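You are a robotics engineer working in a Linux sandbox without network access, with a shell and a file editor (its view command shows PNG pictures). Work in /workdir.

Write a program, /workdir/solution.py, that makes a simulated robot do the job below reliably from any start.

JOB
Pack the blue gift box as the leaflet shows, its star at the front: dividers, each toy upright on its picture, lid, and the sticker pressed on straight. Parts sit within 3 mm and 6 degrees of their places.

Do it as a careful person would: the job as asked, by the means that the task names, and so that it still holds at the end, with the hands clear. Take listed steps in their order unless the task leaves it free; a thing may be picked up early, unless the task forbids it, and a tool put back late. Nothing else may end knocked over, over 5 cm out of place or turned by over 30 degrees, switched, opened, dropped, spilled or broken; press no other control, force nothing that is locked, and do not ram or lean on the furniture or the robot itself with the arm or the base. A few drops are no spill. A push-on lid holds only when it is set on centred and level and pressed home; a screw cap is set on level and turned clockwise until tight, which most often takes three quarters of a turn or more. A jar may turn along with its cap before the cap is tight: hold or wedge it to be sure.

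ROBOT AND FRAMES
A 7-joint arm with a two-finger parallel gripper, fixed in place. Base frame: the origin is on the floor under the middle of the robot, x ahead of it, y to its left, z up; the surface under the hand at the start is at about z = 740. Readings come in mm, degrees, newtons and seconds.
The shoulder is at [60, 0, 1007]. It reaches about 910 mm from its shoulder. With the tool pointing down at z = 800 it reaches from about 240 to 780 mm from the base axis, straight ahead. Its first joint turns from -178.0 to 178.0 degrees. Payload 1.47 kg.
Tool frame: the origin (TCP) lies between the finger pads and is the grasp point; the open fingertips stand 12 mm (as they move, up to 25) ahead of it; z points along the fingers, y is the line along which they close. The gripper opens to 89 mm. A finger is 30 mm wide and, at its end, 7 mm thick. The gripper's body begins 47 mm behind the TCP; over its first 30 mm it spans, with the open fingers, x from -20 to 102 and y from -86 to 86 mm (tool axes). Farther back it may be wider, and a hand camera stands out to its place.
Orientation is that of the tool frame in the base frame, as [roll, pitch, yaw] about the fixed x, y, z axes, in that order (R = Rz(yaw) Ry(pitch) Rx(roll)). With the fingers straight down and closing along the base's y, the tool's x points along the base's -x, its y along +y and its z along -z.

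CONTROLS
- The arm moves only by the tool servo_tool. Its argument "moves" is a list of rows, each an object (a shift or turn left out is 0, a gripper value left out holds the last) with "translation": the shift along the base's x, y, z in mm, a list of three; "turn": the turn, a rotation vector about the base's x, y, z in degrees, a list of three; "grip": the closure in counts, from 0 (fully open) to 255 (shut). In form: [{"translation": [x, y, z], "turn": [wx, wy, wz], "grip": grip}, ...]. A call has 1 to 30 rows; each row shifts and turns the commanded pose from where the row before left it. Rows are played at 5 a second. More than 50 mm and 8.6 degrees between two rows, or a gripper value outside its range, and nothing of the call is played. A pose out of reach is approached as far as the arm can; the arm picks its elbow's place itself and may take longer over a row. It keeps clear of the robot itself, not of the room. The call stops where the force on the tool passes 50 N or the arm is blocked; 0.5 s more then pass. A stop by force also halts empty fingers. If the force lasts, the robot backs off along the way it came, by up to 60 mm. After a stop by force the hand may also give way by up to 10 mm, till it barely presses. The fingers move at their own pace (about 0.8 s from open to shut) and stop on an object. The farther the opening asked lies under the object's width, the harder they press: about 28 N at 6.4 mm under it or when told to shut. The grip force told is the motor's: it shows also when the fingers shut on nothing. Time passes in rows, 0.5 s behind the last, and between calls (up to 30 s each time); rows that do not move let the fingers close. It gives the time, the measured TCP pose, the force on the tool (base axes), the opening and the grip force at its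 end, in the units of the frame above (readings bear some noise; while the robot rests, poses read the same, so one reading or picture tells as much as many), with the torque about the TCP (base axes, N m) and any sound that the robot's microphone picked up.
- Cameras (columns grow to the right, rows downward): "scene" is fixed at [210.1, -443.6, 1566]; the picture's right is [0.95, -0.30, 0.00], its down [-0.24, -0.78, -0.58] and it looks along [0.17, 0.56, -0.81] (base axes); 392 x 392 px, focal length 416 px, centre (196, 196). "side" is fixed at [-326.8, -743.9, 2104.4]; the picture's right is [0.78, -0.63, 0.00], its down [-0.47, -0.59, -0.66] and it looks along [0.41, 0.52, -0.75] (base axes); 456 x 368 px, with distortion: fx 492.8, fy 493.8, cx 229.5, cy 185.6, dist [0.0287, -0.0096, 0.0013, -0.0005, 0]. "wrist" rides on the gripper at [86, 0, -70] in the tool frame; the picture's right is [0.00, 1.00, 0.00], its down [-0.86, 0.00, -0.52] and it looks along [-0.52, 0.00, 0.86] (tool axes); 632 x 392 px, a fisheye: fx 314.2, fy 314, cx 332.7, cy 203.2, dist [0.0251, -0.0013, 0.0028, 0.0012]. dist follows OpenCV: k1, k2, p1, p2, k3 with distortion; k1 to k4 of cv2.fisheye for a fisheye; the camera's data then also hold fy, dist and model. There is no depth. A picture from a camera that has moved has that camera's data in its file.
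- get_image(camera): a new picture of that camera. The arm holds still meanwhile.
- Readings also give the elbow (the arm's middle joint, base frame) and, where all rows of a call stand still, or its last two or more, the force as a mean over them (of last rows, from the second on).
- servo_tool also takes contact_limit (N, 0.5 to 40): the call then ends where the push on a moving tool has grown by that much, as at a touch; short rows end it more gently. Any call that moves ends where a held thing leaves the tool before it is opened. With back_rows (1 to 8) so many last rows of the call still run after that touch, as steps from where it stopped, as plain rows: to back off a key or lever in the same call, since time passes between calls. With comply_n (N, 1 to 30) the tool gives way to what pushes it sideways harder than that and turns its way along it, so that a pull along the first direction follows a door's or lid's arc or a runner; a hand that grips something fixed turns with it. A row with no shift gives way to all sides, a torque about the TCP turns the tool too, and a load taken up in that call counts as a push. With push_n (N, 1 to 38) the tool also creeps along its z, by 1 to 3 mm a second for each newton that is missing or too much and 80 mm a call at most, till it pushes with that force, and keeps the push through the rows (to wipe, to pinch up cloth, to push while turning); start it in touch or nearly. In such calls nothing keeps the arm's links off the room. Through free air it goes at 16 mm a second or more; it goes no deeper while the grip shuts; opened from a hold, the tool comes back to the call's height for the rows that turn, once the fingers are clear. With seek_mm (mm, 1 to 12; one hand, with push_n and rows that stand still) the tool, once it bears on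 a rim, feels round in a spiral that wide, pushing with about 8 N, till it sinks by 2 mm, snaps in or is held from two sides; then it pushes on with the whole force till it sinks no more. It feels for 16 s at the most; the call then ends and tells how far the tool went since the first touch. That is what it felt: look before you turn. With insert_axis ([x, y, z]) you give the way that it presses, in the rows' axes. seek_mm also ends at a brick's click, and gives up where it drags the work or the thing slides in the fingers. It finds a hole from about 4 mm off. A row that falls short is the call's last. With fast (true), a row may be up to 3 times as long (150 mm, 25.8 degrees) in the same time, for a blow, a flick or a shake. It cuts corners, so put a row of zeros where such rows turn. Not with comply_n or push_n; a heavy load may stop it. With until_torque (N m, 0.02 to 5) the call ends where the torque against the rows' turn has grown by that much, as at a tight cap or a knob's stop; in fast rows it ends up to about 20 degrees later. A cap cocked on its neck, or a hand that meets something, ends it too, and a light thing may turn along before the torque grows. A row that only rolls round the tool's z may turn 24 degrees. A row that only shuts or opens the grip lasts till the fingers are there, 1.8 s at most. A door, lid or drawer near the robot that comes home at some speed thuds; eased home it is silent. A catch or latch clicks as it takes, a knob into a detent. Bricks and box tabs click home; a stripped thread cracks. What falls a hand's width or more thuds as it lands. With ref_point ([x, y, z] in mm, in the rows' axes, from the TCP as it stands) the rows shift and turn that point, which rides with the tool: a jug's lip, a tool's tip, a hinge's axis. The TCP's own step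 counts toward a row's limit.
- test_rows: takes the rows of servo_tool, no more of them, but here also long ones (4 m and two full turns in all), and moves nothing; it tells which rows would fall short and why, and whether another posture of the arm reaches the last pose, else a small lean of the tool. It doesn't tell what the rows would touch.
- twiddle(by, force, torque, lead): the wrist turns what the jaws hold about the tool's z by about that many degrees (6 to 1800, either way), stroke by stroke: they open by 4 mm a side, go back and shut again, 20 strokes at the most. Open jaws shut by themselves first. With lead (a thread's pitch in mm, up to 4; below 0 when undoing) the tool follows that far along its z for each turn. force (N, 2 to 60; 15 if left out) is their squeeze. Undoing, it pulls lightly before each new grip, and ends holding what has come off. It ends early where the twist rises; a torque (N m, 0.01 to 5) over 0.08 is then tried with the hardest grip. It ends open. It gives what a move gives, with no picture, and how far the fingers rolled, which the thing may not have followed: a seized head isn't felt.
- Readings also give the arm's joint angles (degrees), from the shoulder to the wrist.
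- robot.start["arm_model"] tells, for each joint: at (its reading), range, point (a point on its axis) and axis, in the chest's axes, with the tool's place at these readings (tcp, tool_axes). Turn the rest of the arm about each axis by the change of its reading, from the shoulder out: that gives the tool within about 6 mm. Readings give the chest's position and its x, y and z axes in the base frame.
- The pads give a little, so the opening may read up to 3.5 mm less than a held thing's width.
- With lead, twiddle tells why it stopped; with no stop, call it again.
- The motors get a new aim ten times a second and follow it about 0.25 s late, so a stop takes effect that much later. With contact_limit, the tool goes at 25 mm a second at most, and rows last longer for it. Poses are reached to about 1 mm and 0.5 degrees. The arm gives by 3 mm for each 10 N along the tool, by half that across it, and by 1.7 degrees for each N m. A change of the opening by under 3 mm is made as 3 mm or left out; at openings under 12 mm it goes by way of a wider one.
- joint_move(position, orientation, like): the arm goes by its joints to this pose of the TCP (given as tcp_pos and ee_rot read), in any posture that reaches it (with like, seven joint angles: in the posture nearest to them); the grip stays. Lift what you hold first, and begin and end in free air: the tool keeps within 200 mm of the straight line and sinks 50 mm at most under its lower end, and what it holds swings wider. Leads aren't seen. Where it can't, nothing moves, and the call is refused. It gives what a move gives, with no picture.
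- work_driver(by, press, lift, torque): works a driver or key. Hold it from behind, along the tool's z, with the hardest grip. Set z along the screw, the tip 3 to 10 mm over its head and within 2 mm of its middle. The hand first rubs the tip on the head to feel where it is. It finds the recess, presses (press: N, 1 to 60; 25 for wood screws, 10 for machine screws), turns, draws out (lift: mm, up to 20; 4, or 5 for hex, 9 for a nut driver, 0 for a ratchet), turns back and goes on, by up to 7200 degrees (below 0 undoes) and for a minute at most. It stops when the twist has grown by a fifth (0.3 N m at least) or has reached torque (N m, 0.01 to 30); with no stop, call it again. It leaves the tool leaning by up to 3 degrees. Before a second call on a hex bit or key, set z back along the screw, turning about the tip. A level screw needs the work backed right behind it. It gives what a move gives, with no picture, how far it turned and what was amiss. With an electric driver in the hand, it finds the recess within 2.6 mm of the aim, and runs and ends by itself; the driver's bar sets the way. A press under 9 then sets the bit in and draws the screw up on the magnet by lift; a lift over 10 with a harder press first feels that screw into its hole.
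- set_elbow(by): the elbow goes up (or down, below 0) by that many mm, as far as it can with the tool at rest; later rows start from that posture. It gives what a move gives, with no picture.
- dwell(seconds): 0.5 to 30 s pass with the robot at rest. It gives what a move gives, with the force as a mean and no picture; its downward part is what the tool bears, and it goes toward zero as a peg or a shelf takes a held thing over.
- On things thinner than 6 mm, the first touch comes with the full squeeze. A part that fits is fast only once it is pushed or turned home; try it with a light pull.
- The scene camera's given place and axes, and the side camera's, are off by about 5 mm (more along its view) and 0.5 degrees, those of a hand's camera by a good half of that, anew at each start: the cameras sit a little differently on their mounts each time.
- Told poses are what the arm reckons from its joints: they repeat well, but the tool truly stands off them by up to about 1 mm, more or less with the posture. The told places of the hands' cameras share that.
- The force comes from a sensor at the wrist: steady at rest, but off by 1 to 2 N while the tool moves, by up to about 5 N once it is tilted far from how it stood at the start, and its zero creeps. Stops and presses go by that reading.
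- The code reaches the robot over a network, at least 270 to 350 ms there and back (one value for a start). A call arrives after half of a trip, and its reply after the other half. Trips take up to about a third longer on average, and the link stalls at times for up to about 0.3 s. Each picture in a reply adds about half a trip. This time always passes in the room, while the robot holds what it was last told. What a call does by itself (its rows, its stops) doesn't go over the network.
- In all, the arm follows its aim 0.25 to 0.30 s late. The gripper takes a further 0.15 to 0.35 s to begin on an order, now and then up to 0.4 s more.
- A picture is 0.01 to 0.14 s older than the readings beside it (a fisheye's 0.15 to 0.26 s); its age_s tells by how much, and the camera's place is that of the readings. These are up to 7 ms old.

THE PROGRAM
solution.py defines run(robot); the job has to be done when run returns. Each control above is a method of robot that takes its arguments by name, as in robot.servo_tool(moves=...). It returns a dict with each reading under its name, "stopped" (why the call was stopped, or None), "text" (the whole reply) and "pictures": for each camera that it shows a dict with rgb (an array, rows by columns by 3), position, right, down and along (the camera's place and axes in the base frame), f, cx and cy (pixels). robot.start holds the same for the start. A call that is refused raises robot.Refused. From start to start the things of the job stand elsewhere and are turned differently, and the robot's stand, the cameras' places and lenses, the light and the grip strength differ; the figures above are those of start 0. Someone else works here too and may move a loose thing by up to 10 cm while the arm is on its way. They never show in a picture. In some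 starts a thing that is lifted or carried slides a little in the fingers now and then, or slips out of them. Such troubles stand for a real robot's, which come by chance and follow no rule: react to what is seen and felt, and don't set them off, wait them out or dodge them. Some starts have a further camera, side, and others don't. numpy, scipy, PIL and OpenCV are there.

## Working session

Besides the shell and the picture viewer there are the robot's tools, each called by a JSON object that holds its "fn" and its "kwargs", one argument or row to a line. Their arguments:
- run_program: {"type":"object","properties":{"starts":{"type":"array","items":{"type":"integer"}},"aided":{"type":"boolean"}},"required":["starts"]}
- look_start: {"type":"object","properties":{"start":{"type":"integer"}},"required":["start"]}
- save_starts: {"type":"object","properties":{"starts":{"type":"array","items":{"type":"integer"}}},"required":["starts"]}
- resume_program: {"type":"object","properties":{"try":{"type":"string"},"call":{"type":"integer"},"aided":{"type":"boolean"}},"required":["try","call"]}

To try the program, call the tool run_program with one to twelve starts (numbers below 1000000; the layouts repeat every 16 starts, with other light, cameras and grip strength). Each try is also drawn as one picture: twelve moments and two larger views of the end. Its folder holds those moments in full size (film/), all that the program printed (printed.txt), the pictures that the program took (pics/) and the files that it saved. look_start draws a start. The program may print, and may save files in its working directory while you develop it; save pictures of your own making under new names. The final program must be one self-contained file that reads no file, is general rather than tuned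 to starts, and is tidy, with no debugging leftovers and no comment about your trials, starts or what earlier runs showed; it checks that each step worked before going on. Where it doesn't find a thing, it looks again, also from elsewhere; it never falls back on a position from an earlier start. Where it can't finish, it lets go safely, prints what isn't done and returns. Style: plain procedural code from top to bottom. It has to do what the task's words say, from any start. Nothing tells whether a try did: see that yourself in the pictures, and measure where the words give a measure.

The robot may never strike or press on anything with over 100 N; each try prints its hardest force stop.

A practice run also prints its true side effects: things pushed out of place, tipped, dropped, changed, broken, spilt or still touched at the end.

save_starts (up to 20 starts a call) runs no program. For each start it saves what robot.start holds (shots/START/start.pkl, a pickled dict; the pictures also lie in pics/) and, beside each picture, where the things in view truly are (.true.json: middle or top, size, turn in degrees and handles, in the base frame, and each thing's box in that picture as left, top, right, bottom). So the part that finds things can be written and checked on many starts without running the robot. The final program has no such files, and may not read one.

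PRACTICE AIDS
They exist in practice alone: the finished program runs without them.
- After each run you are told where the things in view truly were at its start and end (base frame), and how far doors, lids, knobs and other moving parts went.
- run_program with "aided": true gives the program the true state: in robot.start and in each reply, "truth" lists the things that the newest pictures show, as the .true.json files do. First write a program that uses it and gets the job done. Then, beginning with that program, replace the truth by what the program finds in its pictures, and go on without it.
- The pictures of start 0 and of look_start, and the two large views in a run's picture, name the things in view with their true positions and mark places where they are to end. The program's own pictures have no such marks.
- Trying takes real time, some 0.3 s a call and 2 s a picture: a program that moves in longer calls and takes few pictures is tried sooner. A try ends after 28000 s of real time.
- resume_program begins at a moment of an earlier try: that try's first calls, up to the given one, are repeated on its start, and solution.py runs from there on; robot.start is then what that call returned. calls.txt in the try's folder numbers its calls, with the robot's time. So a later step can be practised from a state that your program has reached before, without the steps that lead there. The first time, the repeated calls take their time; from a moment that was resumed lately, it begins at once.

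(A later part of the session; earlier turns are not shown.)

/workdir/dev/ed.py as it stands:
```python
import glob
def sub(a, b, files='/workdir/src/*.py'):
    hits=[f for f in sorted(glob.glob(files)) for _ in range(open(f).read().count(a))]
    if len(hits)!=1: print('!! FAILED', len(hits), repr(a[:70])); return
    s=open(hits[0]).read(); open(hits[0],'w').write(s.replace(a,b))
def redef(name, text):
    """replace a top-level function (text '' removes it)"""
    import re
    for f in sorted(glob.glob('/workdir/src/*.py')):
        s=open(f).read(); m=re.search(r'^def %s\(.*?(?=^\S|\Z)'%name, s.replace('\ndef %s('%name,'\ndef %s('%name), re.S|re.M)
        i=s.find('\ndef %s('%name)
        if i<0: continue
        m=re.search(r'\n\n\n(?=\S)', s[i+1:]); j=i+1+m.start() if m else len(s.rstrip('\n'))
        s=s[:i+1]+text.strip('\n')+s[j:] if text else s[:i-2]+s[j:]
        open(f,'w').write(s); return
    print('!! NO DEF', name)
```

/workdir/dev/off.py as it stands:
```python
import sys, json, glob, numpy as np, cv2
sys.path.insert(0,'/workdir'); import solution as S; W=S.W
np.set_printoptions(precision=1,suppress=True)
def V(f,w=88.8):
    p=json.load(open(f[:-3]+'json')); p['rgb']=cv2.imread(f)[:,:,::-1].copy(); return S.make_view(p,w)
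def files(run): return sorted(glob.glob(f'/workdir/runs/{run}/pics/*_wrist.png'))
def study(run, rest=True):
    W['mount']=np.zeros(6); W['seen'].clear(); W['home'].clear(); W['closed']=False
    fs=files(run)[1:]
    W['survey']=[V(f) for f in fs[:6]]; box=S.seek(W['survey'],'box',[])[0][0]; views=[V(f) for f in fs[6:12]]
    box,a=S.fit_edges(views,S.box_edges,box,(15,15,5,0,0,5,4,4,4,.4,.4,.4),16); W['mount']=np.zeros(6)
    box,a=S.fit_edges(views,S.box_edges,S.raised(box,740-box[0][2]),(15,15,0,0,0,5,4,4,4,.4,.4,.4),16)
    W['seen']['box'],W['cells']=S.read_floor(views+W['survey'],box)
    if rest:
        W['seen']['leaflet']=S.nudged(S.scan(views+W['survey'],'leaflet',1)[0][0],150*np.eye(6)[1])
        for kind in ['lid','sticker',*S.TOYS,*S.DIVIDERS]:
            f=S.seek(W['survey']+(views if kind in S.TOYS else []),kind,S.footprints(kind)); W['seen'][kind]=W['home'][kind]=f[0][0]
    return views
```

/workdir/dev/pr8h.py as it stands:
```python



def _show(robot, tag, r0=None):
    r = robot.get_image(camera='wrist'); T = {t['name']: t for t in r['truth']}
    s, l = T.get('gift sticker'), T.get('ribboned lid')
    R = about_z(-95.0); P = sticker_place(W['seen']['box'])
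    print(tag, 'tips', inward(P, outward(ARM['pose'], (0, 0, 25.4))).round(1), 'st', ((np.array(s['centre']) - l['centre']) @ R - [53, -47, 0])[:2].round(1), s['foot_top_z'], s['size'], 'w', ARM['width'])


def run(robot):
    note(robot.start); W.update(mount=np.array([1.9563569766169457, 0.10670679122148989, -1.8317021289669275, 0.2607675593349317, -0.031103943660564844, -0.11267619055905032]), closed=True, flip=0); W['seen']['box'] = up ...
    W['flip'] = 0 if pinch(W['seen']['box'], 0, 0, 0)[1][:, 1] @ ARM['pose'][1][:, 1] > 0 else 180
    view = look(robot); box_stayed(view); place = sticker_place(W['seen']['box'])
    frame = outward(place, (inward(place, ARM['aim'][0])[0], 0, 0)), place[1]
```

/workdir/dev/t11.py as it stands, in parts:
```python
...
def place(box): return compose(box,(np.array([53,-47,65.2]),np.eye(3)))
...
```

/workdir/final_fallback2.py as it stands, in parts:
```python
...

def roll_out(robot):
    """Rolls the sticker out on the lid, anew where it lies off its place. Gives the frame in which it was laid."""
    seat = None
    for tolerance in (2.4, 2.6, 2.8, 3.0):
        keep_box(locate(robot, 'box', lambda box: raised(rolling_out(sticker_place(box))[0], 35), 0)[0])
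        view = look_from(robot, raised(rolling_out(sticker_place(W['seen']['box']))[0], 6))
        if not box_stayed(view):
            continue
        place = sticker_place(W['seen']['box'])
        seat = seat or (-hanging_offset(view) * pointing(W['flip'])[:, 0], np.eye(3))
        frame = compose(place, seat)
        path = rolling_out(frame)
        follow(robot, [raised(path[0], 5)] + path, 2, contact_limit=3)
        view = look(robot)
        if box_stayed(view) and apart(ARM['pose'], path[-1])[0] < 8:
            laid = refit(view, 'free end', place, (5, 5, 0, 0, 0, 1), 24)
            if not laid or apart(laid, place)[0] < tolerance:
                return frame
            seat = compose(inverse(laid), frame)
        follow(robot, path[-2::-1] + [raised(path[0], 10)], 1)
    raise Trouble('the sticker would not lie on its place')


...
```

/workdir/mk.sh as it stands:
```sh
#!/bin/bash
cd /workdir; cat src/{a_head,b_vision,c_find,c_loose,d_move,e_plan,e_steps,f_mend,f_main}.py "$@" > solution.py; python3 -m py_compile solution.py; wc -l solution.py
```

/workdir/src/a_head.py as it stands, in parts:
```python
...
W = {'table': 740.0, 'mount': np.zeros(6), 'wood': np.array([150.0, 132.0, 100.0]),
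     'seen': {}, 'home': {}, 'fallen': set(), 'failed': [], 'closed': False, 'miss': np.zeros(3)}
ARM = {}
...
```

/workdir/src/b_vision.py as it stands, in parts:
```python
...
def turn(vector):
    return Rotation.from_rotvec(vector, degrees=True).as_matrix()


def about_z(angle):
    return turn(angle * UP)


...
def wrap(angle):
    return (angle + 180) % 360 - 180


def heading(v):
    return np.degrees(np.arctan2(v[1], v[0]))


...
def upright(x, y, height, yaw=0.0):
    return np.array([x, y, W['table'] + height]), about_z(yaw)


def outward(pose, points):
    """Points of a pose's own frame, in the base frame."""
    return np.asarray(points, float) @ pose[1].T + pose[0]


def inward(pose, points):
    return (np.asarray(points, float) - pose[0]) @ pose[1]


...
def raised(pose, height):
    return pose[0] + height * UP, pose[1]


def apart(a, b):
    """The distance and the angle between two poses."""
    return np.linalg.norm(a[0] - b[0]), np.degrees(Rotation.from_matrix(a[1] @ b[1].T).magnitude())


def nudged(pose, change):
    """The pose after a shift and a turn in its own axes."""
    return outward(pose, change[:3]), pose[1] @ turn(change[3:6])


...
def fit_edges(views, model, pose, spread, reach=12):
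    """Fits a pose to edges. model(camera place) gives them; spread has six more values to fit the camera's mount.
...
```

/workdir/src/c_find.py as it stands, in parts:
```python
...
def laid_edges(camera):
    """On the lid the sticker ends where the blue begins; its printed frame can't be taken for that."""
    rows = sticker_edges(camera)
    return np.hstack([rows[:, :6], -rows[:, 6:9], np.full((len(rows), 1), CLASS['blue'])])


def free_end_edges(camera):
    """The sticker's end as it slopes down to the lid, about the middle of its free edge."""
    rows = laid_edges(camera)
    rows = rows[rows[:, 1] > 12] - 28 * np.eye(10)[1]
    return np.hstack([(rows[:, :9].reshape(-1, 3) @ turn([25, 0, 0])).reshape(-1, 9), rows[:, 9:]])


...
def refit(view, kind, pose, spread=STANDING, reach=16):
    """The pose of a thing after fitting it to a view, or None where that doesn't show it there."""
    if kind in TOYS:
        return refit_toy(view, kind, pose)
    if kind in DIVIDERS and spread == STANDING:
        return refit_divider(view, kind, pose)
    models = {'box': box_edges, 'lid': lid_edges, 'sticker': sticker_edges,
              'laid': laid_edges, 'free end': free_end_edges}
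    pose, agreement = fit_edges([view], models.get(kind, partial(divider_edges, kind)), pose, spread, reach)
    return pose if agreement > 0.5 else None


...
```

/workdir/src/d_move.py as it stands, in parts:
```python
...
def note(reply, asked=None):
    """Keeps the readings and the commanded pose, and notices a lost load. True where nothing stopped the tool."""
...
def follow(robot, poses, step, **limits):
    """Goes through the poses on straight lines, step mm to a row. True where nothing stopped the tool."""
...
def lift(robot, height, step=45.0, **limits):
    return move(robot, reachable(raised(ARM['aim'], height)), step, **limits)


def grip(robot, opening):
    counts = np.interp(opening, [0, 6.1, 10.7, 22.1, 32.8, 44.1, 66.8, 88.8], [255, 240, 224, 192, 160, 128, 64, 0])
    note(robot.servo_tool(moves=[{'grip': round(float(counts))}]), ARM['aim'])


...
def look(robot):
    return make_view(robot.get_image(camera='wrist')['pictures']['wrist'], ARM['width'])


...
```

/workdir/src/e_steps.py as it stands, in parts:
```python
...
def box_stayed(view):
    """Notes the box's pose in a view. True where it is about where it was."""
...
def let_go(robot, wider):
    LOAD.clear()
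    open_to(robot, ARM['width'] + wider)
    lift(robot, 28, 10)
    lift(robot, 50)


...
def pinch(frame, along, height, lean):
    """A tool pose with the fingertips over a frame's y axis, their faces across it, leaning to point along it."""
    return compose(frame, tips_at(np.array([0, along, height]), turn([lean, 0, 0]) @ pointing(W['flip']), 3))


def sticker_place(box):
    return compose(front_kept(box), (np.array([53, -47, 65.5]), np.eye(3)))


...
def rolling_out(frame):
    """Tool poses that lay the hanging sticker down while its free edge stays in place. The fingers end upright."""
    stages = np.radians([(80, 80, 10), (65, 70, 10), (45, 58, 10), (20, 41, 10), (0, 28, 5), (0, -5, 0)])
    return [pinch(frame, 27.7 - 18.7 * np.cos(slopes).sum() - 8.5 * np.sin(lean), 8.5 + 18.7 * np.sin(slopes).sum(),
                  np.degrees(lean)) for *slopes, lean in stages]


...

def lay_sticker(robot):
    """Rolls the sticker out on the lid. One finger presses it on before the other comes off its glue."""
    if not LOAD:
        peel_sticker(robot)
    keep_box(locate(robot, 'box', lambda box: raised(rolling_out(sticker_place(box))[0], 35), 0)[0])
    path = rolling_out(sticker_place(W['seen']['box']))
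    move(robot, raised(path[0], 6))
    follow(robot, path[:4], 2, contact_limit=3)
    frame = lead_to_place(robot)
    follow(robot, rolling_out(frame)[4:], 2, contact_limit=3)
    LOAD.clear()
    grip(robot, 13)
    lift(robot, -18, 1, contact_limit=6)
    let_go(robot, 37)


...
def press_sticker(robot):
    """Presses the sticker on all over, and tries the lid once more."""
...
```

```bash
cd /workdir && cat > dev/pr12.py <<'EOF'


def _f(robot, tag):
    r = robot.dwell(seconds=0.6); print('   F', tag, (np.array(r['contact_force']) @ about_z(-95.0)).round(2), end=' ')


def run(robot):
    note(robot.start); W.update(mount=np.array([1.9563569766169457, 0.10670679122148989, -1.8317021289669275, 0.2607675593349317, -0.031103943660564844, -0.11267619055905032]), closed=True, flip=0); W['seen']['box'] = upright(506, 285, 0, -95)
    W['flip'] = 0 if pinch(W['seen']['box'], 0, 0, 0)[1][:, 1] @ ARM['pose'][1][:, 1] > 0 else 180
    view = look(robot); box_stayed(view); place = sticker_place(W['seen']['box'])
    frame = outward(place, (inward(place, ARM['aim'][0])[0], 0, 0)), place[1]
    path = rolling_out(frame)
    print(follow(robot, [path[4], raised(path[5], HIGH)], 2, contact_limit=3))
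    grip(robot, 13)
    lift(robot, -18, 1, contact_limit=6); _show(robot, 'pressed')
    let_go(robot, 37); _show(robot, 'up')
HIGH = 3
EOF
./mk.sh dev/pr8h.py dev/pr12.py
```

```text
1996 solution.py
```

{"fn": "resume_program", "kwargs": {
  "try": "096_start1048",
  "call": 464,
  "aided": true
}}

```text
start 1048: the program ran to its end; ended at 859 s after 9 calls; force stops 0; side effects: none; picture: runs/108_start1048/film.png
truly, at the start (base frame, mm): toy gift box middle [502.0, 278.0, 771.0], turned -96.0 degrees; long divider middle [330.0, 536.0, 763.0], turned -82.0 degrees; short divider middle [296.0, 531.0, 763.0], turned -82.0 degrees; long divider middle [397.0, 546.0, 763.0], turned -82.0 degrees; short divider middle [363.0, 541.0, 763.0], turned -82.0 degrees; wooden skittle middle [600.0, 86.0, 766.0], turned -174.0 degrees; wooden tree middle [313.0, 152.0, 766.0], turned 140.0 degrees; wooden rocket middle [316.0, 354.0, 766.0], turned -98.0 degrees; wooden bell middle [395.0, 46.0, 766.0], turned 126.0 degrees; wooden lighthouse middle [490.0, -126.0, 766.0], turned 26.0 degrees; wooden toadstool middle [308.0, 216.0, 766.0], turned -3.0 degrees; wooden drum middle [351.0, -74.0, 763.0], turned 168.0 degrees; wooden cupcake middle [348.0, -203.0, 766.0], turned -98.0 degrees; wooden tower middle [506.0, 94.0, 766.0], turned 84.0 degrees; ribboned lid middle [530.0, 542.0, 762.0], turned -92.0 degrees; gift sticker middle [593.0, -28.0, 816.0], turned -97.0 degrees
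truly, at the end (base frame, mm): toy gift box middle [505.0, 284.0, 771.0], turned -95.0 degrees; ribboned lid middle [505.0, 284.0, 806.0], turned -95.0 degrees; gift sticker middle [453.0, 235.0, 805.0], turned -95.0 degrees; leaflet middle [751.0, 277.0, 873.0], turned -93.0 degrees; card block middle [346.0, 539.0, 747.0], turned 8.0 degrees; label feeder middle [647.0, -35.0, 777.0], turned -97.0 degrees
True
pressed tips [-0.3 -8.5 -0.6] st [-0.2  5.4] [805.0, 823.0] [44.0, 56.0, 0.0] w 12.7
up tips [-0.6 -9.4 76.9] st [ 0.3 -0.5] [805.0, 806.0] [44.0, 56.0, 0.0] w 50.1
```

```bash
cd /workdir && sed -i 's/^HIGH = 3/HIGH = -3.5/' dev/pr12.py && ./mk.sh dev/pr8h.py dev/pr12.py
```

```text
1996 solution.py
```

{"fn": "resume_program", "kwargs": {
  "try": "096_start1048",
  "call": 464,
  "aided": true
}}

```text
start 1048: the program ran to its end; ended at 861 s after 9 calls; force stops 0; side effects: none; picture: runs/109_start1048/film.png
truly, at the start (base frame, mm): toy gift box middle [502.0, 278.0, 771.0], turned -96.0 degrees; long divider middle [330.0, 536.0, 763.0], turned -82.0 degrees; short divider middle [296.0, 531.0, 763.0], turned -82.0 degrees; long divider middle [397.0, 546.0, 763.0], turned -82.0 degrees; short divider middle [363.0, 541.0, 763.0], turned -82.0 degrees; wooden skittle middle [600.0, 86.0, 766.0], turned -174.0 degrees; wooden tree middle [313.0, 152.0, 766.0], turned 140.0 degrees; wooden rocket middle [316.0, 354.0, 766.0], turned -98.0 degrees; wooden bell middle [395.0, 46.0, 766.0], turned 126.0 degrees; wooden lighthouse middle [490.0, -126.0, 766.0], turned 26.0 degrees; wooden toadstool middle [308.0, 216.0, 766.0], turned -3.0 degrees; wooden drum middle [351.0, -74.0, 763.0], turned 168.0 degrees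; wooden cupcake middle [348.0, -203.0, 766.0], turned -98.0 degrees; wooden tower middle [506.0, 94.0, 766.0], turned 84.0 degrees; ribboned lid middle [530.0, 542.0, 762.0], turned -92.0 degrees; gift sticker middle [593.0, -28.0, 816.0], turned -97.0 degrees
truly, at the end (base frame, mm): toy gift box middle [505.0, 284.0, 771.0], turned -95.0 degrees; ribboned lid middle [505.0, 284.0, 806.0], turned -95.0 degrees; gift sticker middle [453.0, 235.0, 805.0], turned -95.0 degrees; leaflet middle [751.0, 277.0, 873.0], turned -93.0 degrees; card block middle [346.0, 539.0, 747.0], turned 8.0 degrees; label feeder middle [647.0, -35.0, 777.0], turned -97.0 degrees
False
pressed tips [-1.2 -8.3 -0.9] st [0.8 5.5] [805.0, 823.0] [44.0, 56.0, 0.0] w 12.7
up tips [-0.4 -9.5 76.8] st [ 0.3 -0.5] [805.0, 805.0] [44.0, 56.0, 0.0] w 50.1
```

```bash
cd /workdir && sed -i 's/^HIGH = -3.5/HIGH = 8/' dev/pr12.py && ./mk.sh dev/pr8h.py dev/pr12.py
```

```text
1996 solution.py
```

{"fn": "resume_program", "kwargs": {
  "try": "096_start1048",
  "call": 464,
  "aided": true
}}

```text
start 1048: the program ran to its end; ended at 861 s after 9 calls; force stops 0; side effects: none; picture: runs/110_start1048/film.png
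truly, at the start (base frame, mm): toy gift box middle [502.0, 278.0, 771.0], turned -96.0 degrees; long divider middle [330.0, 536.0, 763.0], turned -82.0 degrees; short divider middle [296.0, 531.0, 763.0], turned -82.0 degrees; long divider middle [397.0, 546.0, 763.0], turned -82.0 degrees; short divider middle [363.0, 541.0, 763.0], turned -82.0 degrees; wooden skittle middle [600.0, 86.0, 766.0], turned -174.0 degrees; wooden tree middle [313.0, 152.0, 766.0], turned 140.0 degrees; wooden rocket middle [316.0, 354.0, 766.0], turned -98.0 degrees; wooden bell middle [395.0, 46.0, 766.0], turned 126.0 degrees; wooden lighthouse middle [490.0, -126.0, 766.0], turned 26.0 degrees; wooden toadstool middle [308.0, 216.0, 766.0], turned -3.0 degrees; wooden drum middle [351.0, -74.0, 763.0], turned 168.0 degrees; wooden cupcake middle [348.0, -203.0, 766.0], turned -98.0 degrees; wooden tower middle [506.0, 94.0, 766.0], turned 84.0 degrees; ribboned lid middle [530.0, 542.0, 762.0], turned -92.0 degrees; gift sticker middle [593.0, -28.0, 816.0], turned -97.0 degrees
truly, at the end (base frame, mm): toy gift box middle [504.0, 284.0, 771.0], turned -96.0 degrees; ribboned lid middle [504.0, 284.0, 806.0], turned -95.0 degrees; gift sticker middle [452.0, 236.0, 805.0], turned -95.0 degrees; leaflet middle [751.0, 277.0, 873.0], turned -93.0 degrees; card block middle [346.0, 539.0, 747.0], turned 8.0 degrees; label feeder middle [647.0, -35.0, 777.0], turned -97.0 degrees
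True
pressed tips [-0.5 -8.4 -0.8] st [-0.3  6.4] [805.0, 824.0] [44.0, 56.0, 0.0] w 12.7
up tips [-0.2 -9.5 74.1] st [-0.7 -0.6] [805.0, 806.0] [44.0, 56.0, 0.0] w 49.7
```

```bash
cd /workdir && ls runs/107_start1048/pics | head -20; grep -n "^def fit_edges" -B1 -A48 src/b_vision.py; python3 - <<'EOF'
import glob,cv2,numpy as np
fs=sorted(glob.glob('/workdir/runs/107_start1048/pics/*_wrist.png'))
print([f[-14:] for f in fs])
ims=[cv2.resize(cv2.imread(f)[100:340,180:500],None,fx=2,fy=2,interpolation=cv2.INTER_CUBIC) for f in (fs[-10],fs[-8])]
cv2.imwrite('/workdir/v/t.png',np.hstack(ims))
EOF
```

```text
516_wrist.json
516_wrist.png
517_wrist.json
517_wrist.png
520_wrist.json
520_wrist.png
521_wrist.json
521_wrist.png
524_wrist.json
524_wrist.png
527_wrist.json
527_wrist.png
530_wrist.json
530_wrist.png
533_wrist.json
533_wrist.png
536_wrist.json
536_wrist.png
539_wrist.json
539_wrist.png
220-
221:def fit_edges(views, model, pose, spread, reach=12):
222-    """Fits a pose to edges. model(camera place) gives them; spread has six more values to fit the camera's mount.
223-
224-    Gives the pose and the share of the edges in sight that agree with it.
225-    """
226-    spread = np.array(spread, float)
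227-    mount = W['mount'].copy()
228-    x = np.zeros(len(spread))
229-
230-    def placed(values):
231-        if len(values) > 6:
232-            W['mount'] = mount + values[6:]
233-        return nudged(pose, values)
234-
235-    def residuals(values):
236-        now = placed(values)
237-        return np.concatenate([((project(view, outward(now, points)) - pixels) * normals).sum(1)
238-                               for view, (points, pixels, normals, _) in zip(views, hits)])
239-
240-    for limit in (reach, reach, reach / 2, 3, 2):
241-        now = placed(x)
242-        hits = [find_edges(view, now, model(inward(now, eye(view)[0])), round(limit)) for view in views]
243-        x, errors = robust_solve(residuals, x, spread, limit / 2)
244-    return placed(x), (abs(errors) < 1.2).sum() / max(sum(hit[3] for hit in hits), 10)
245-
246-
247-# ---------------------------------------------------------------- matching colours
248-
249-def toy_rings(kind, step=15):
250-    """Rings along a toy's outline, about its middle, and the class of each band between two of them."""
251-    outline, bands = np.array(TOYS[kind][0]), TOYS[kind][1]
252-    tops = np.array([top for top, _ in bands])
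253-    heights = np.union1d(outline[:, 0], tops[:-1])
254-    circle = np.array([about_z(angle)[:, 0] for angle in range(0, 360, step)])
255-    rings = np.interp(heights, *outline.T)[:, None, None] * circle + (heights - 26)[:, None, None] * UP
256-    return rings, [CLASS[bands[k][1]] for k in np.searchsorted(tops, heights[1:] - 0.01)]
257-
258-
259-def toy_foot(kind, pose):
260-    """The height of a toy's lowest point."""
261-    return outward(pose, toy_rings(kind)[0])[..., 2].min()
262-
263-
264-def unhidden(camera, places, points, kind, margin):
265-    """Which points, seen at or about places, no wall and no divider of another kind hides from a camera."""
266-    screens = [(compose(W['seen'][name], (about_z(yaw) @ [0, aside, height], about_z(yaw))), 2 * half + 6, height)
267-               for name, x, y, height in (('box', 85, 76, 62), ('lid', 90, 81, 22)) if name in W['seen']
268-               for yaw, half, aside in ((0, x, y), (90, y, x), (180, x, y), (270, y, x))]
269-    screens += [(pose, DIVIDERS[name][0], 36) for name, pose in W['seen'].items() if name in DIVIDERS and name != kind]
['/516_wrist.png', '/517_wrist.png', '/520_wrist.png', '/521_wrist.png', '/524_wrist.png', '/527_wrist.png', '/530_wrist.png', '/533_wrist.png', '/536_wrist.png', '/539_wrist.png', '/540_wrist.png']
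```

View /workdir/v/t.png

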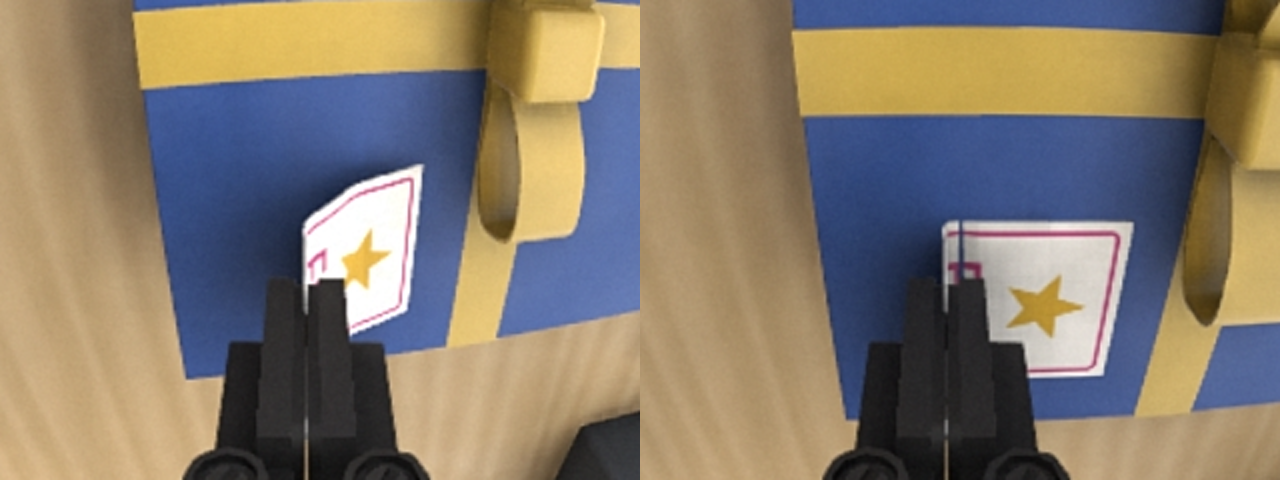

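```bash
cd /workdir && cat > dev/fl.py <<'EOF'
import sys; sys.path.insert(0,'/workdir/dev')
from off import *
W.update(mount=np.array([1.9563569766169457, 0.10670679122148989, -1.8317021289669275, 0.2607675593349317, -0.031103943660564844, -0.11267619055905032]), closed=True, flip=0); W['seen']['box'] = S.upright(506, 285, 0, -95)
fs=files('107_start1048')
for f in (fs[-9],fs[-8]):
    v=V(f,0.4); S.box_stayed(v); place=S.sticker_place(W['seen']['box'])
    def flat(c):
        r=S.laid_edges(c); return r[r[:,1]>0]
    for reach in (10,16,24):
      for d in ((0,0),(3,0),(-3,0),(0,4),(0,-4),(4,4)):
        p,q=S.fit_edges([v],flat,S.nudged(place,[*d,0,0,0,0]),(6,6,0,0,0,3),reach)
        p2,q2=S.fit_edges([v],S.free_end_edges,S.nudged(place,[d[0],28+d[1],0,-25,0,0]),(6,6,0,0,0,3),reach)
        print(reach,d,S.inward(place,p[0]),'%.2f'%q,'%.1f'%S.wrap(S.heading(p[1][:,0])-S.heading(place[1][:,0])),'|',S.inward(place,p2[0])-[0,28,0],'%.2f'%q2)
    break
print(S.turn([25,0,0]), S.free_end_edges(np.zeros(3))[:3])
EOF
./mk.sh && python3 dev/fl.py;  grep -n "^def find_edges" -A32 src/b_vision.py
```

```text
1964 solution.py
10 (0, 0) [ 0.3 -0.4  0. ] 0.97 0.0 | [-4.  -0.4  0.2] 0.60
10 (3, 0) [ 0.3 -0.4  0. ] 0.97 0.0 | [-2.  -0.4  0.2] 0.68
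10 (-3, 0) [ 0.3 -0.4  0. ] 0.97 0.0 | [-4.1 -0.4  0.2] 0.60
10 (0, 4) [ 0.3 -0.4  0. ] 0.97 0.0 | [-4.2 -1.2  2.4] 0.65
10 (0, -4) [ 0.3 -0.4  0. ] 0.97 0.0 | [-1.6  0.4 -2.1] 0.60
10 (4, 4) [ 0.3 -0.4  0. ] 0.97 0.0 | [-4.  -1.2  2.4] 0.65
16 (0, 0) [ 0.3 -0.4  0. ] 0.97 0.0 | [-3.4 -0.4  0.2] 0.63
16 (3, 0) [ 0.3 -0.4  0. ] 0.97 0.0 | [-2.2 -0.4  0.2] 0.68
16 (-3, 0) [ 0.3 -0.4  0. ] 0.97 0.0 | [-4.1 -0.4  0.2] 0.60
16 (0, 4) [ 0.3 -0.4  0. ] 0.97 0.0 | [-6.4 -1.2  2.4] 0.59
16 (0, -4) [ 0.3 -0.4  0. ] 0.97 0.0 | [-1.6  0.4 -2.1] 0.63
16 (4, 4) [ 0.3 -0.4  0. ] 0.97 0.0 | [-4.2 -1.2  2.4] 0.65
24 (0, 0) [ 0.3 -0.4  0. ] 0.97 0.0 | [-3.9 -0.4  0.2] 0.63
24 (3, 0) [ 0.3 -0.4  0. ] 0.97 0.0 | [-4.  -0.4  0.2] 0.60
24 (-3, 0) [ 0.3 -0.4  0. ] 0.97 0.0 | [-6.  -0.4  0.2] 0.60
24 (0, 4) [ 0.3 -0.4  0. ] 0.97 0.0 | [-4.8 -1.2  2.4] 0.62
24 (0, -4) [ 0.3 -0.4  0. ] 0.97 0.0 | [-3.8  0.4 -2. ] 0.60
24 (4, 4) [ 0.3 -0.4  0. ] 0.97 0.0 | [-5.2 -1.2  2.4] 0.65
[[ 1.   0.   0. ]
 [ 0.   0.9 -0.4]
 [ 0.   0.4  0.9]] [[-22.  -12.7   5.9   0.    0.9  -0.4   1.    0.    0.    3. ]
 [-22.  -10.9   5.1   0.    0.9  -0.4   1.    0.    0.    3. ]
 [-22.   -9.1   4.2   0.    0.9  -0.4   1.    0.    0.    3. ]]
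181:def find_edges(view, pose, rows, reach):
182-    """Seeks each edge point up to reach pixels across its edge. Gives those found and how many are in sight."""
183-    points = outward(pose, rows[:, :3])
184-    pixels = project(view, points)
185-    tangent = unit(project(view, points + 0.2 * rows[:, 3:6] @ pose[1].T) - pixels)
186-    normal = tangent[:, ::-1] * [1, -1]
187-    normal *= np.sign(((project(view, points + 0.2 * rows[:, 6:9] @ pose[1].T) - pixels) * normal).sum(1))[:, None]
188-    steps = np.arange(-reach - 2, reach + 2.1, 0.5)
189-    line = pixels[:, None] + steps[:, None] * normal[:, None]
190-    inside = np.zeros(line.shape[:2])
191-    for k in np.unique(rows[:, 9]).astype(int):
192-        inside[rows[:, 9] == k] = chance(view, k, line[rows[:, 9] == k])
193-    free = sample(view['free'], line) > 0.99
194-    drop = (inside[:, :-8] + inside[:, 1:-7] - inside[:, 7:-1] - inside[:, 8:]) / 2 * free[:, :-8] * free[:, 8:]
195-    best = (drop * (1 - 0.3 * (steps[4:-4] / reach) ** 2)).argmax(1)
196-    found = drop[np.arange(len(rows)), best] > 0.4
197-    offset = steps[4:-4][best]
198-    near = np.arange(-2.5, 2.6, 0.5)
199-    for _ in range(2):
200-        colours = sample(view['rgb'], pixels[:, None] + (offset[:, None] + near)[..., None] * normal[:, None])
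201-        contrast = colours[:, :2].mean(1) - colours[:, -2:].mean(1)
202-        slope = np.maximum((-np.diff(colours, axis=1) * contrast[:, None]).sum(2), 0) ** 2 + 1e-9
203-        offset = offset + slope @ (near[1:] - 0.25) / slope.sum(1)
204-    in_sight = free[:, len(steps) // 2].sum()
205-    return rows[found, :3], (pixels + offset[:, None] * normal)[found], normal[found], in_sight
206-
207-
208-def robust_solve(residuals, x, spread, scale):
209-    """Gauss-Newton on pixel residuals that leaves outliers aside. spread is the prior; 0 fixes a value."""
210-    free = np.flatnonzero(spread)
211-    x = x.copy()
212-    for _ in range(4):
213-        r = residuals(x)
```

```bash
cd /workdir/dev && cat > e201.py <<'EOF'
from ed import *
sub('''def free_end_edges(camera):''','''def flat_end_edges(camera):
    """The part of the sticker that lies flat while the fingers still hold the rest."""
    rows = laid_edges(camera)
    return rows[rows[:, 1] > 0]


def free_end_edges(camera):''')
sub("""'laid': laid_edges, 'free end': free_end_edges}""","""'laid': laid_edges, 'flat end': flat_end_edges, 'free end': free_end_edges}""")
sub('''def lay_sticker(robot):''','''def roll_out(robot):
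    """Lays the sticker flat and looks. Where it is off its place, peels it back and lays it anew."""
    aim = np.zeros(6)
    for left in (2, 1, 0):
        path = rolling_out(nudged(lead_to_place(robot), aim))
        follow(robot, path[3:], 2, contact_limit=3)
        view = look(robot)
        box_stayed(view)
        place = sticker_place(W['seen']['box'])
        seen = refit(view, 'flat end', place, (6, 6, 0, 0, 0, 3), 20)
        if not left or seen is None or apart(seen, place)[0] < 2.2:
            return
        aim[1] -= inward(place, seen[0])[1] / 2
        follow(robot, path[::-1] + [raised(path[0], 6)], 2)
        follow(robot, rolling_out(place)[:4], 2, contact_limit=3)


def lay_sticker(robot):''')
sub('''    frame = lead_to_place(robot)
    follow(robot, rolling_out(frame)[4:], 2, contact_limit=3)
''','''    roll_out(robot)
''')
EOF
python3 e201.py; cd ..; cat > dev/pr13.py <<'EOF'


def refit(view, kind, pose, *a, _f=refit):
    r = _f(view, kind, pose, *a)
    if kind in ('flat end', 'free end'): print(kind, r and inward(pose, r[0]).round(1), W['seen']['box'][0].round(1))
    return r
_K = [0]
def lead_to_place(robot, _f=lead_to_place):
    r = _f(robot); _K[0] += 1
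    return nudged(r, np.array([0, OFF, 0, 0, 0, 0])) if _K[0] <= TIMES else r


def run(robot):
    note(robot.start); W.update(mount=np.array([1.9563569766169457, 0.10670679122148989, -1.8317021289669275, 0.2607675593349317, -0.031103943660564844, -0.11267619055905032]), closed=True, flip=0); W['seen']['box'] = upright(506, 285, 0, -95)
    W['flip'] = 0 if pinch(W['seen']['box'], 0, 0, 0)[1][:, 1] @ ARM['pose'][1][:, 1] > 0 else 180
    roll_out(robot)
    grip(robot, 13)
    lift(robot, -18, 1, contact_limit=6); _show(robot, 'pressed')
    let_go(robot, 37); _show(robot, 'up')
    print(press_sticker(robot)); _show(robot, 'end')
OFF, TIMES = 4, 1
EOF
./mk.sh dev/pr8h.py dev/pr13.py; grep -n "^def apart" -A5 src/*.py;  grep -n "^def box_stayed" -A10 src/*.py
```

```text
2022 solution.py
src/b_vision.py:62:def apart(a, b):
src/b_vision.py-63-    """The distance and the angle between two poses."""
src/b_vision.py-64-    return np.linalg.norm(a[0] - b[0]), np.degrees(Rotation.from_matrix(a[1] @ b[1].T).magnitude())
src/b_vision.py-65-
src/b_vision.py-66-
src/b_vision.py-67-def nudged(pose, change):
src/e_steps.py:104:def box_stayed(view):
src/e_steps.py-105-    """Notes the box's pose in a view. True where it is about where it was."""
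src/e_steps.py-106-    last = W['seen']['box']
src/e_steps.py-107-    box = refit(view, 'box', last)
src/e_steps.py-108-    if box:
src/e_steps.py-109-        keep_box(box)
src/e_steps.py-110-    return bool(box) and apart(box, last)[0] < 5
src/e_steps.py-111-
src/e_steps.py-112-
src/e_steps.py-113-def holds(robot, check, *arguments):
src/e_steps.py-114-    """Makes a check by touch. Where it fails the box may have been moved, so that is found anew for a second one."""
```

{"fn": "resume_program", "kwargs": {
  "try": "096_start1048",
  "call": 464,
  "aided": true
}}

```text
start 1048: the program ran to its end; ended at 968 s after 66 calls; force stops 0; side effects: none; picture: runs/111_start1048/film.png
truly, at the start (base frame, mm): toy gift box middle [502.0, 278.0, 771.0], turned -96.0 degrees; long divider middle [330.0, 536.0, 763.0], turned -82.0 degrees; short divider middle [296.0, 531.0, 763.0], turned -82.0 degrees; long divider middle [397.0, 546.0, 763.0], turned -82.0 degrees; short divider middle [363.0, 541.0, 763.0], turned -82.0 degrees; wooden skittle middle [600.0, 86.0, 766.0], turned -174.0 degrees; wooden tree middle [313.0, 152.0, 766.0], turned 140.0 degrees; wooden rocket middle [316.0, 354.0, 766.0], turned -98.0 degrees; wooden bell middle [395.0, 46.0, 766.0], turned 126.0 degrees; wooden lighthouse middle [490.0, -126.0, 766.0], turned 26.0 degrees; wooden toadstool middle [308.0, 216.0, 766.0], turned -3.0 degrees; wooden drum middle [351.0, -74.0, 763.0], turned 168.0 degrees; wooden cupcake middle [348.0, -203.0, 766.0], turned -98.0 degrees; wooden tower middle [506.0, 94.0, 766.0], turned 84.0 degrees; ribboned lid middle [530.0, 542.0, 762.0], turned -92.0 degrees; gift sticker middle [593.0, -28.0, 816.0], turned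 -97.0 degrees
truly, at the end (base frame, mm): toy gift box middle [504.0, 284.0, 771.0], turned -95.0 degrees; ribboned lid middle [504.0, 284.0, 806.0], turned -95.0 degrees; gift sticker middle [451.0, 236.0, 805.0], turned -95.0 degrees; leaflet middle [751.0, 277.0, 873.0], turned -93.0 degrees; card block middle [346.0, 539.0, 747.0], turned 8.0 degrees; label feeder middle [647.0, -35.0, 777.0], turned -97.0 degrees
free end [ 0.2 -2.5  0. ] [503.8 283.8 740. ]
flat end [-0.2  4.9  0. ] [503.7 283.8 740. ]
free end [-0.5  1.5  0. ] [501.8 283.4 740. ]
flat end [ 0.4 -1.4  0. ] [502.1 283.5 740. ]
pressed tips [ -0.1 -11.5  -0.5] st [-0.   3.5] [805.0, 823.0] [44.0, 56.0, 0.0] w 12.7
up tips [ -0.1 -11.8  77.2] st [-0.5 -2.6] [805.0, 806.0] [44.0, 56.0, 0.0] w 50.1
True
end tips [ 3.2 -5.2 37.8] st [-0.6 -1.6] [805.0, 806.0] [44.0, 56.0, 0.0] w 88.8
```

```bash
cd /workdir && sed -i 's/^OFF, TIMES = 4, 1/OFF, TIMES = -4.5, 3/' dev/pr13.py && ./mk.sh dev/pr8h.py dev/pr13.py
```

```text
2022 solution.py
```

{"fn": "resume_program", "kwargs": {
  "try": "096_start1048",
  "call": 464,
  "aided": true
}}

```text
start 1048: the program ran to its end; ended at 985 s after 72 calls; force stops 0; side effects: none; picture: runs/112_start1048/film.png
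truly, at the start (base frame, mm): toy gift box middle [502.0, 278.0, 771.0], turned -96.0 degrees; long divider middle [330.0, 536.0, 763.0], turned -82.0 degrees; short divider middle [296.0, 531.0, 763.0], turned -82.0 degrees; long divider middle [397.0, 546.0, 763.0], turned -82.0 degrees; short divider middle [363.0, 541.0, 763.0], turned -82.0 degrees; wooden skittle middle [600.0, 86.0, 766.0], turned -174.0 degrees; wooden tree middle [313.0, 152.0, 766.0], turned 140.0 degrees; wooden rocket middle [316.0, 354.0, 766.0], turned -98.0 degrees; wooden bell middle [395.0, 46.0, 766.0], turned 126.0 degrees; wooden lighthouse middle [490.0, -126.0, 766.0], turned 26.0 degrees; wooden toadstool middle [308.0, 216.0, 766.0], turned -3.0 degrees; wooden drum middle [351.0, -74.0, 763.0], turned 168.0 degrees; wooden cupcake middle [348.0, -203.0, 766.0], turned -98.0 degrees; wooden tower middle [506.0, 94.0, 766.0], turned 84.0 degrees; ribboned lid middle [530.0, 542.0, 762.0], turned -92.0 degrees; gift sticker middle [593.0, -28.0, 816.0], turned -97.0 degrees
truly, at the end (base frame, mm): toy gift box middle [504.0, 285.0, 771.0], turned -96.0 degrees; ribboned lid middle [505.0, 285.0, 806.0], turned -96.0 degrees; gift sticker middle [452.0, 237.0, 805.0], turned -95.0 degrees; leaflet middle [751.0, 277.0, 873.0], turned -93.0 degrees; card block middle [346.0, 539.0, 747.0], turned 8.0 degrees; label feeder middle [647.0, -35.0, 777.0], turned -97.0 degrees
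free end [ 0.2 -2.5  0. ] [503.8 283.8 740. ]
flat end [ 0.4 -3.6  0. ] [503.9 284.1 740. ]
free end [-0.1  0.8  0. ] [502.1 283.9 740. ]
flat end [ 0.8 -3.   0. ] [502.3 283.8 740. ]
free end [-0.1 -0.   0. ] [502.4 284.  740. ]
flat end [ 0.6 -0.4  0. ] [502.5 283.9 740. ]
pressed tips [-0.6 -9.8 -0.5] st [-0.1  4.4] [805.0, 823.0] [44.0, 56.0, 0.0] w 12.7
up tips [ -0.1 -10.7  77.4] st [-0.6 -1.6] [805.0, 806.0] [44.0, 56.0, 0.0] w 50.1
True
end tips [ 3.9 -5.1 38.1] st [-0.6 -1.6] [805.0, 805.0] [44.0, 56.0, 0.0] w 88.8
```

```bash
cd /workdir && ./mk.sh && python3 dev/unused.py; awk 'length>120' solution.py; cp solution.py final_v7.py
```

```text
1986 solution.py
unused ['run']
dups []
sticker_edges {'_camera'}
undefined []
```

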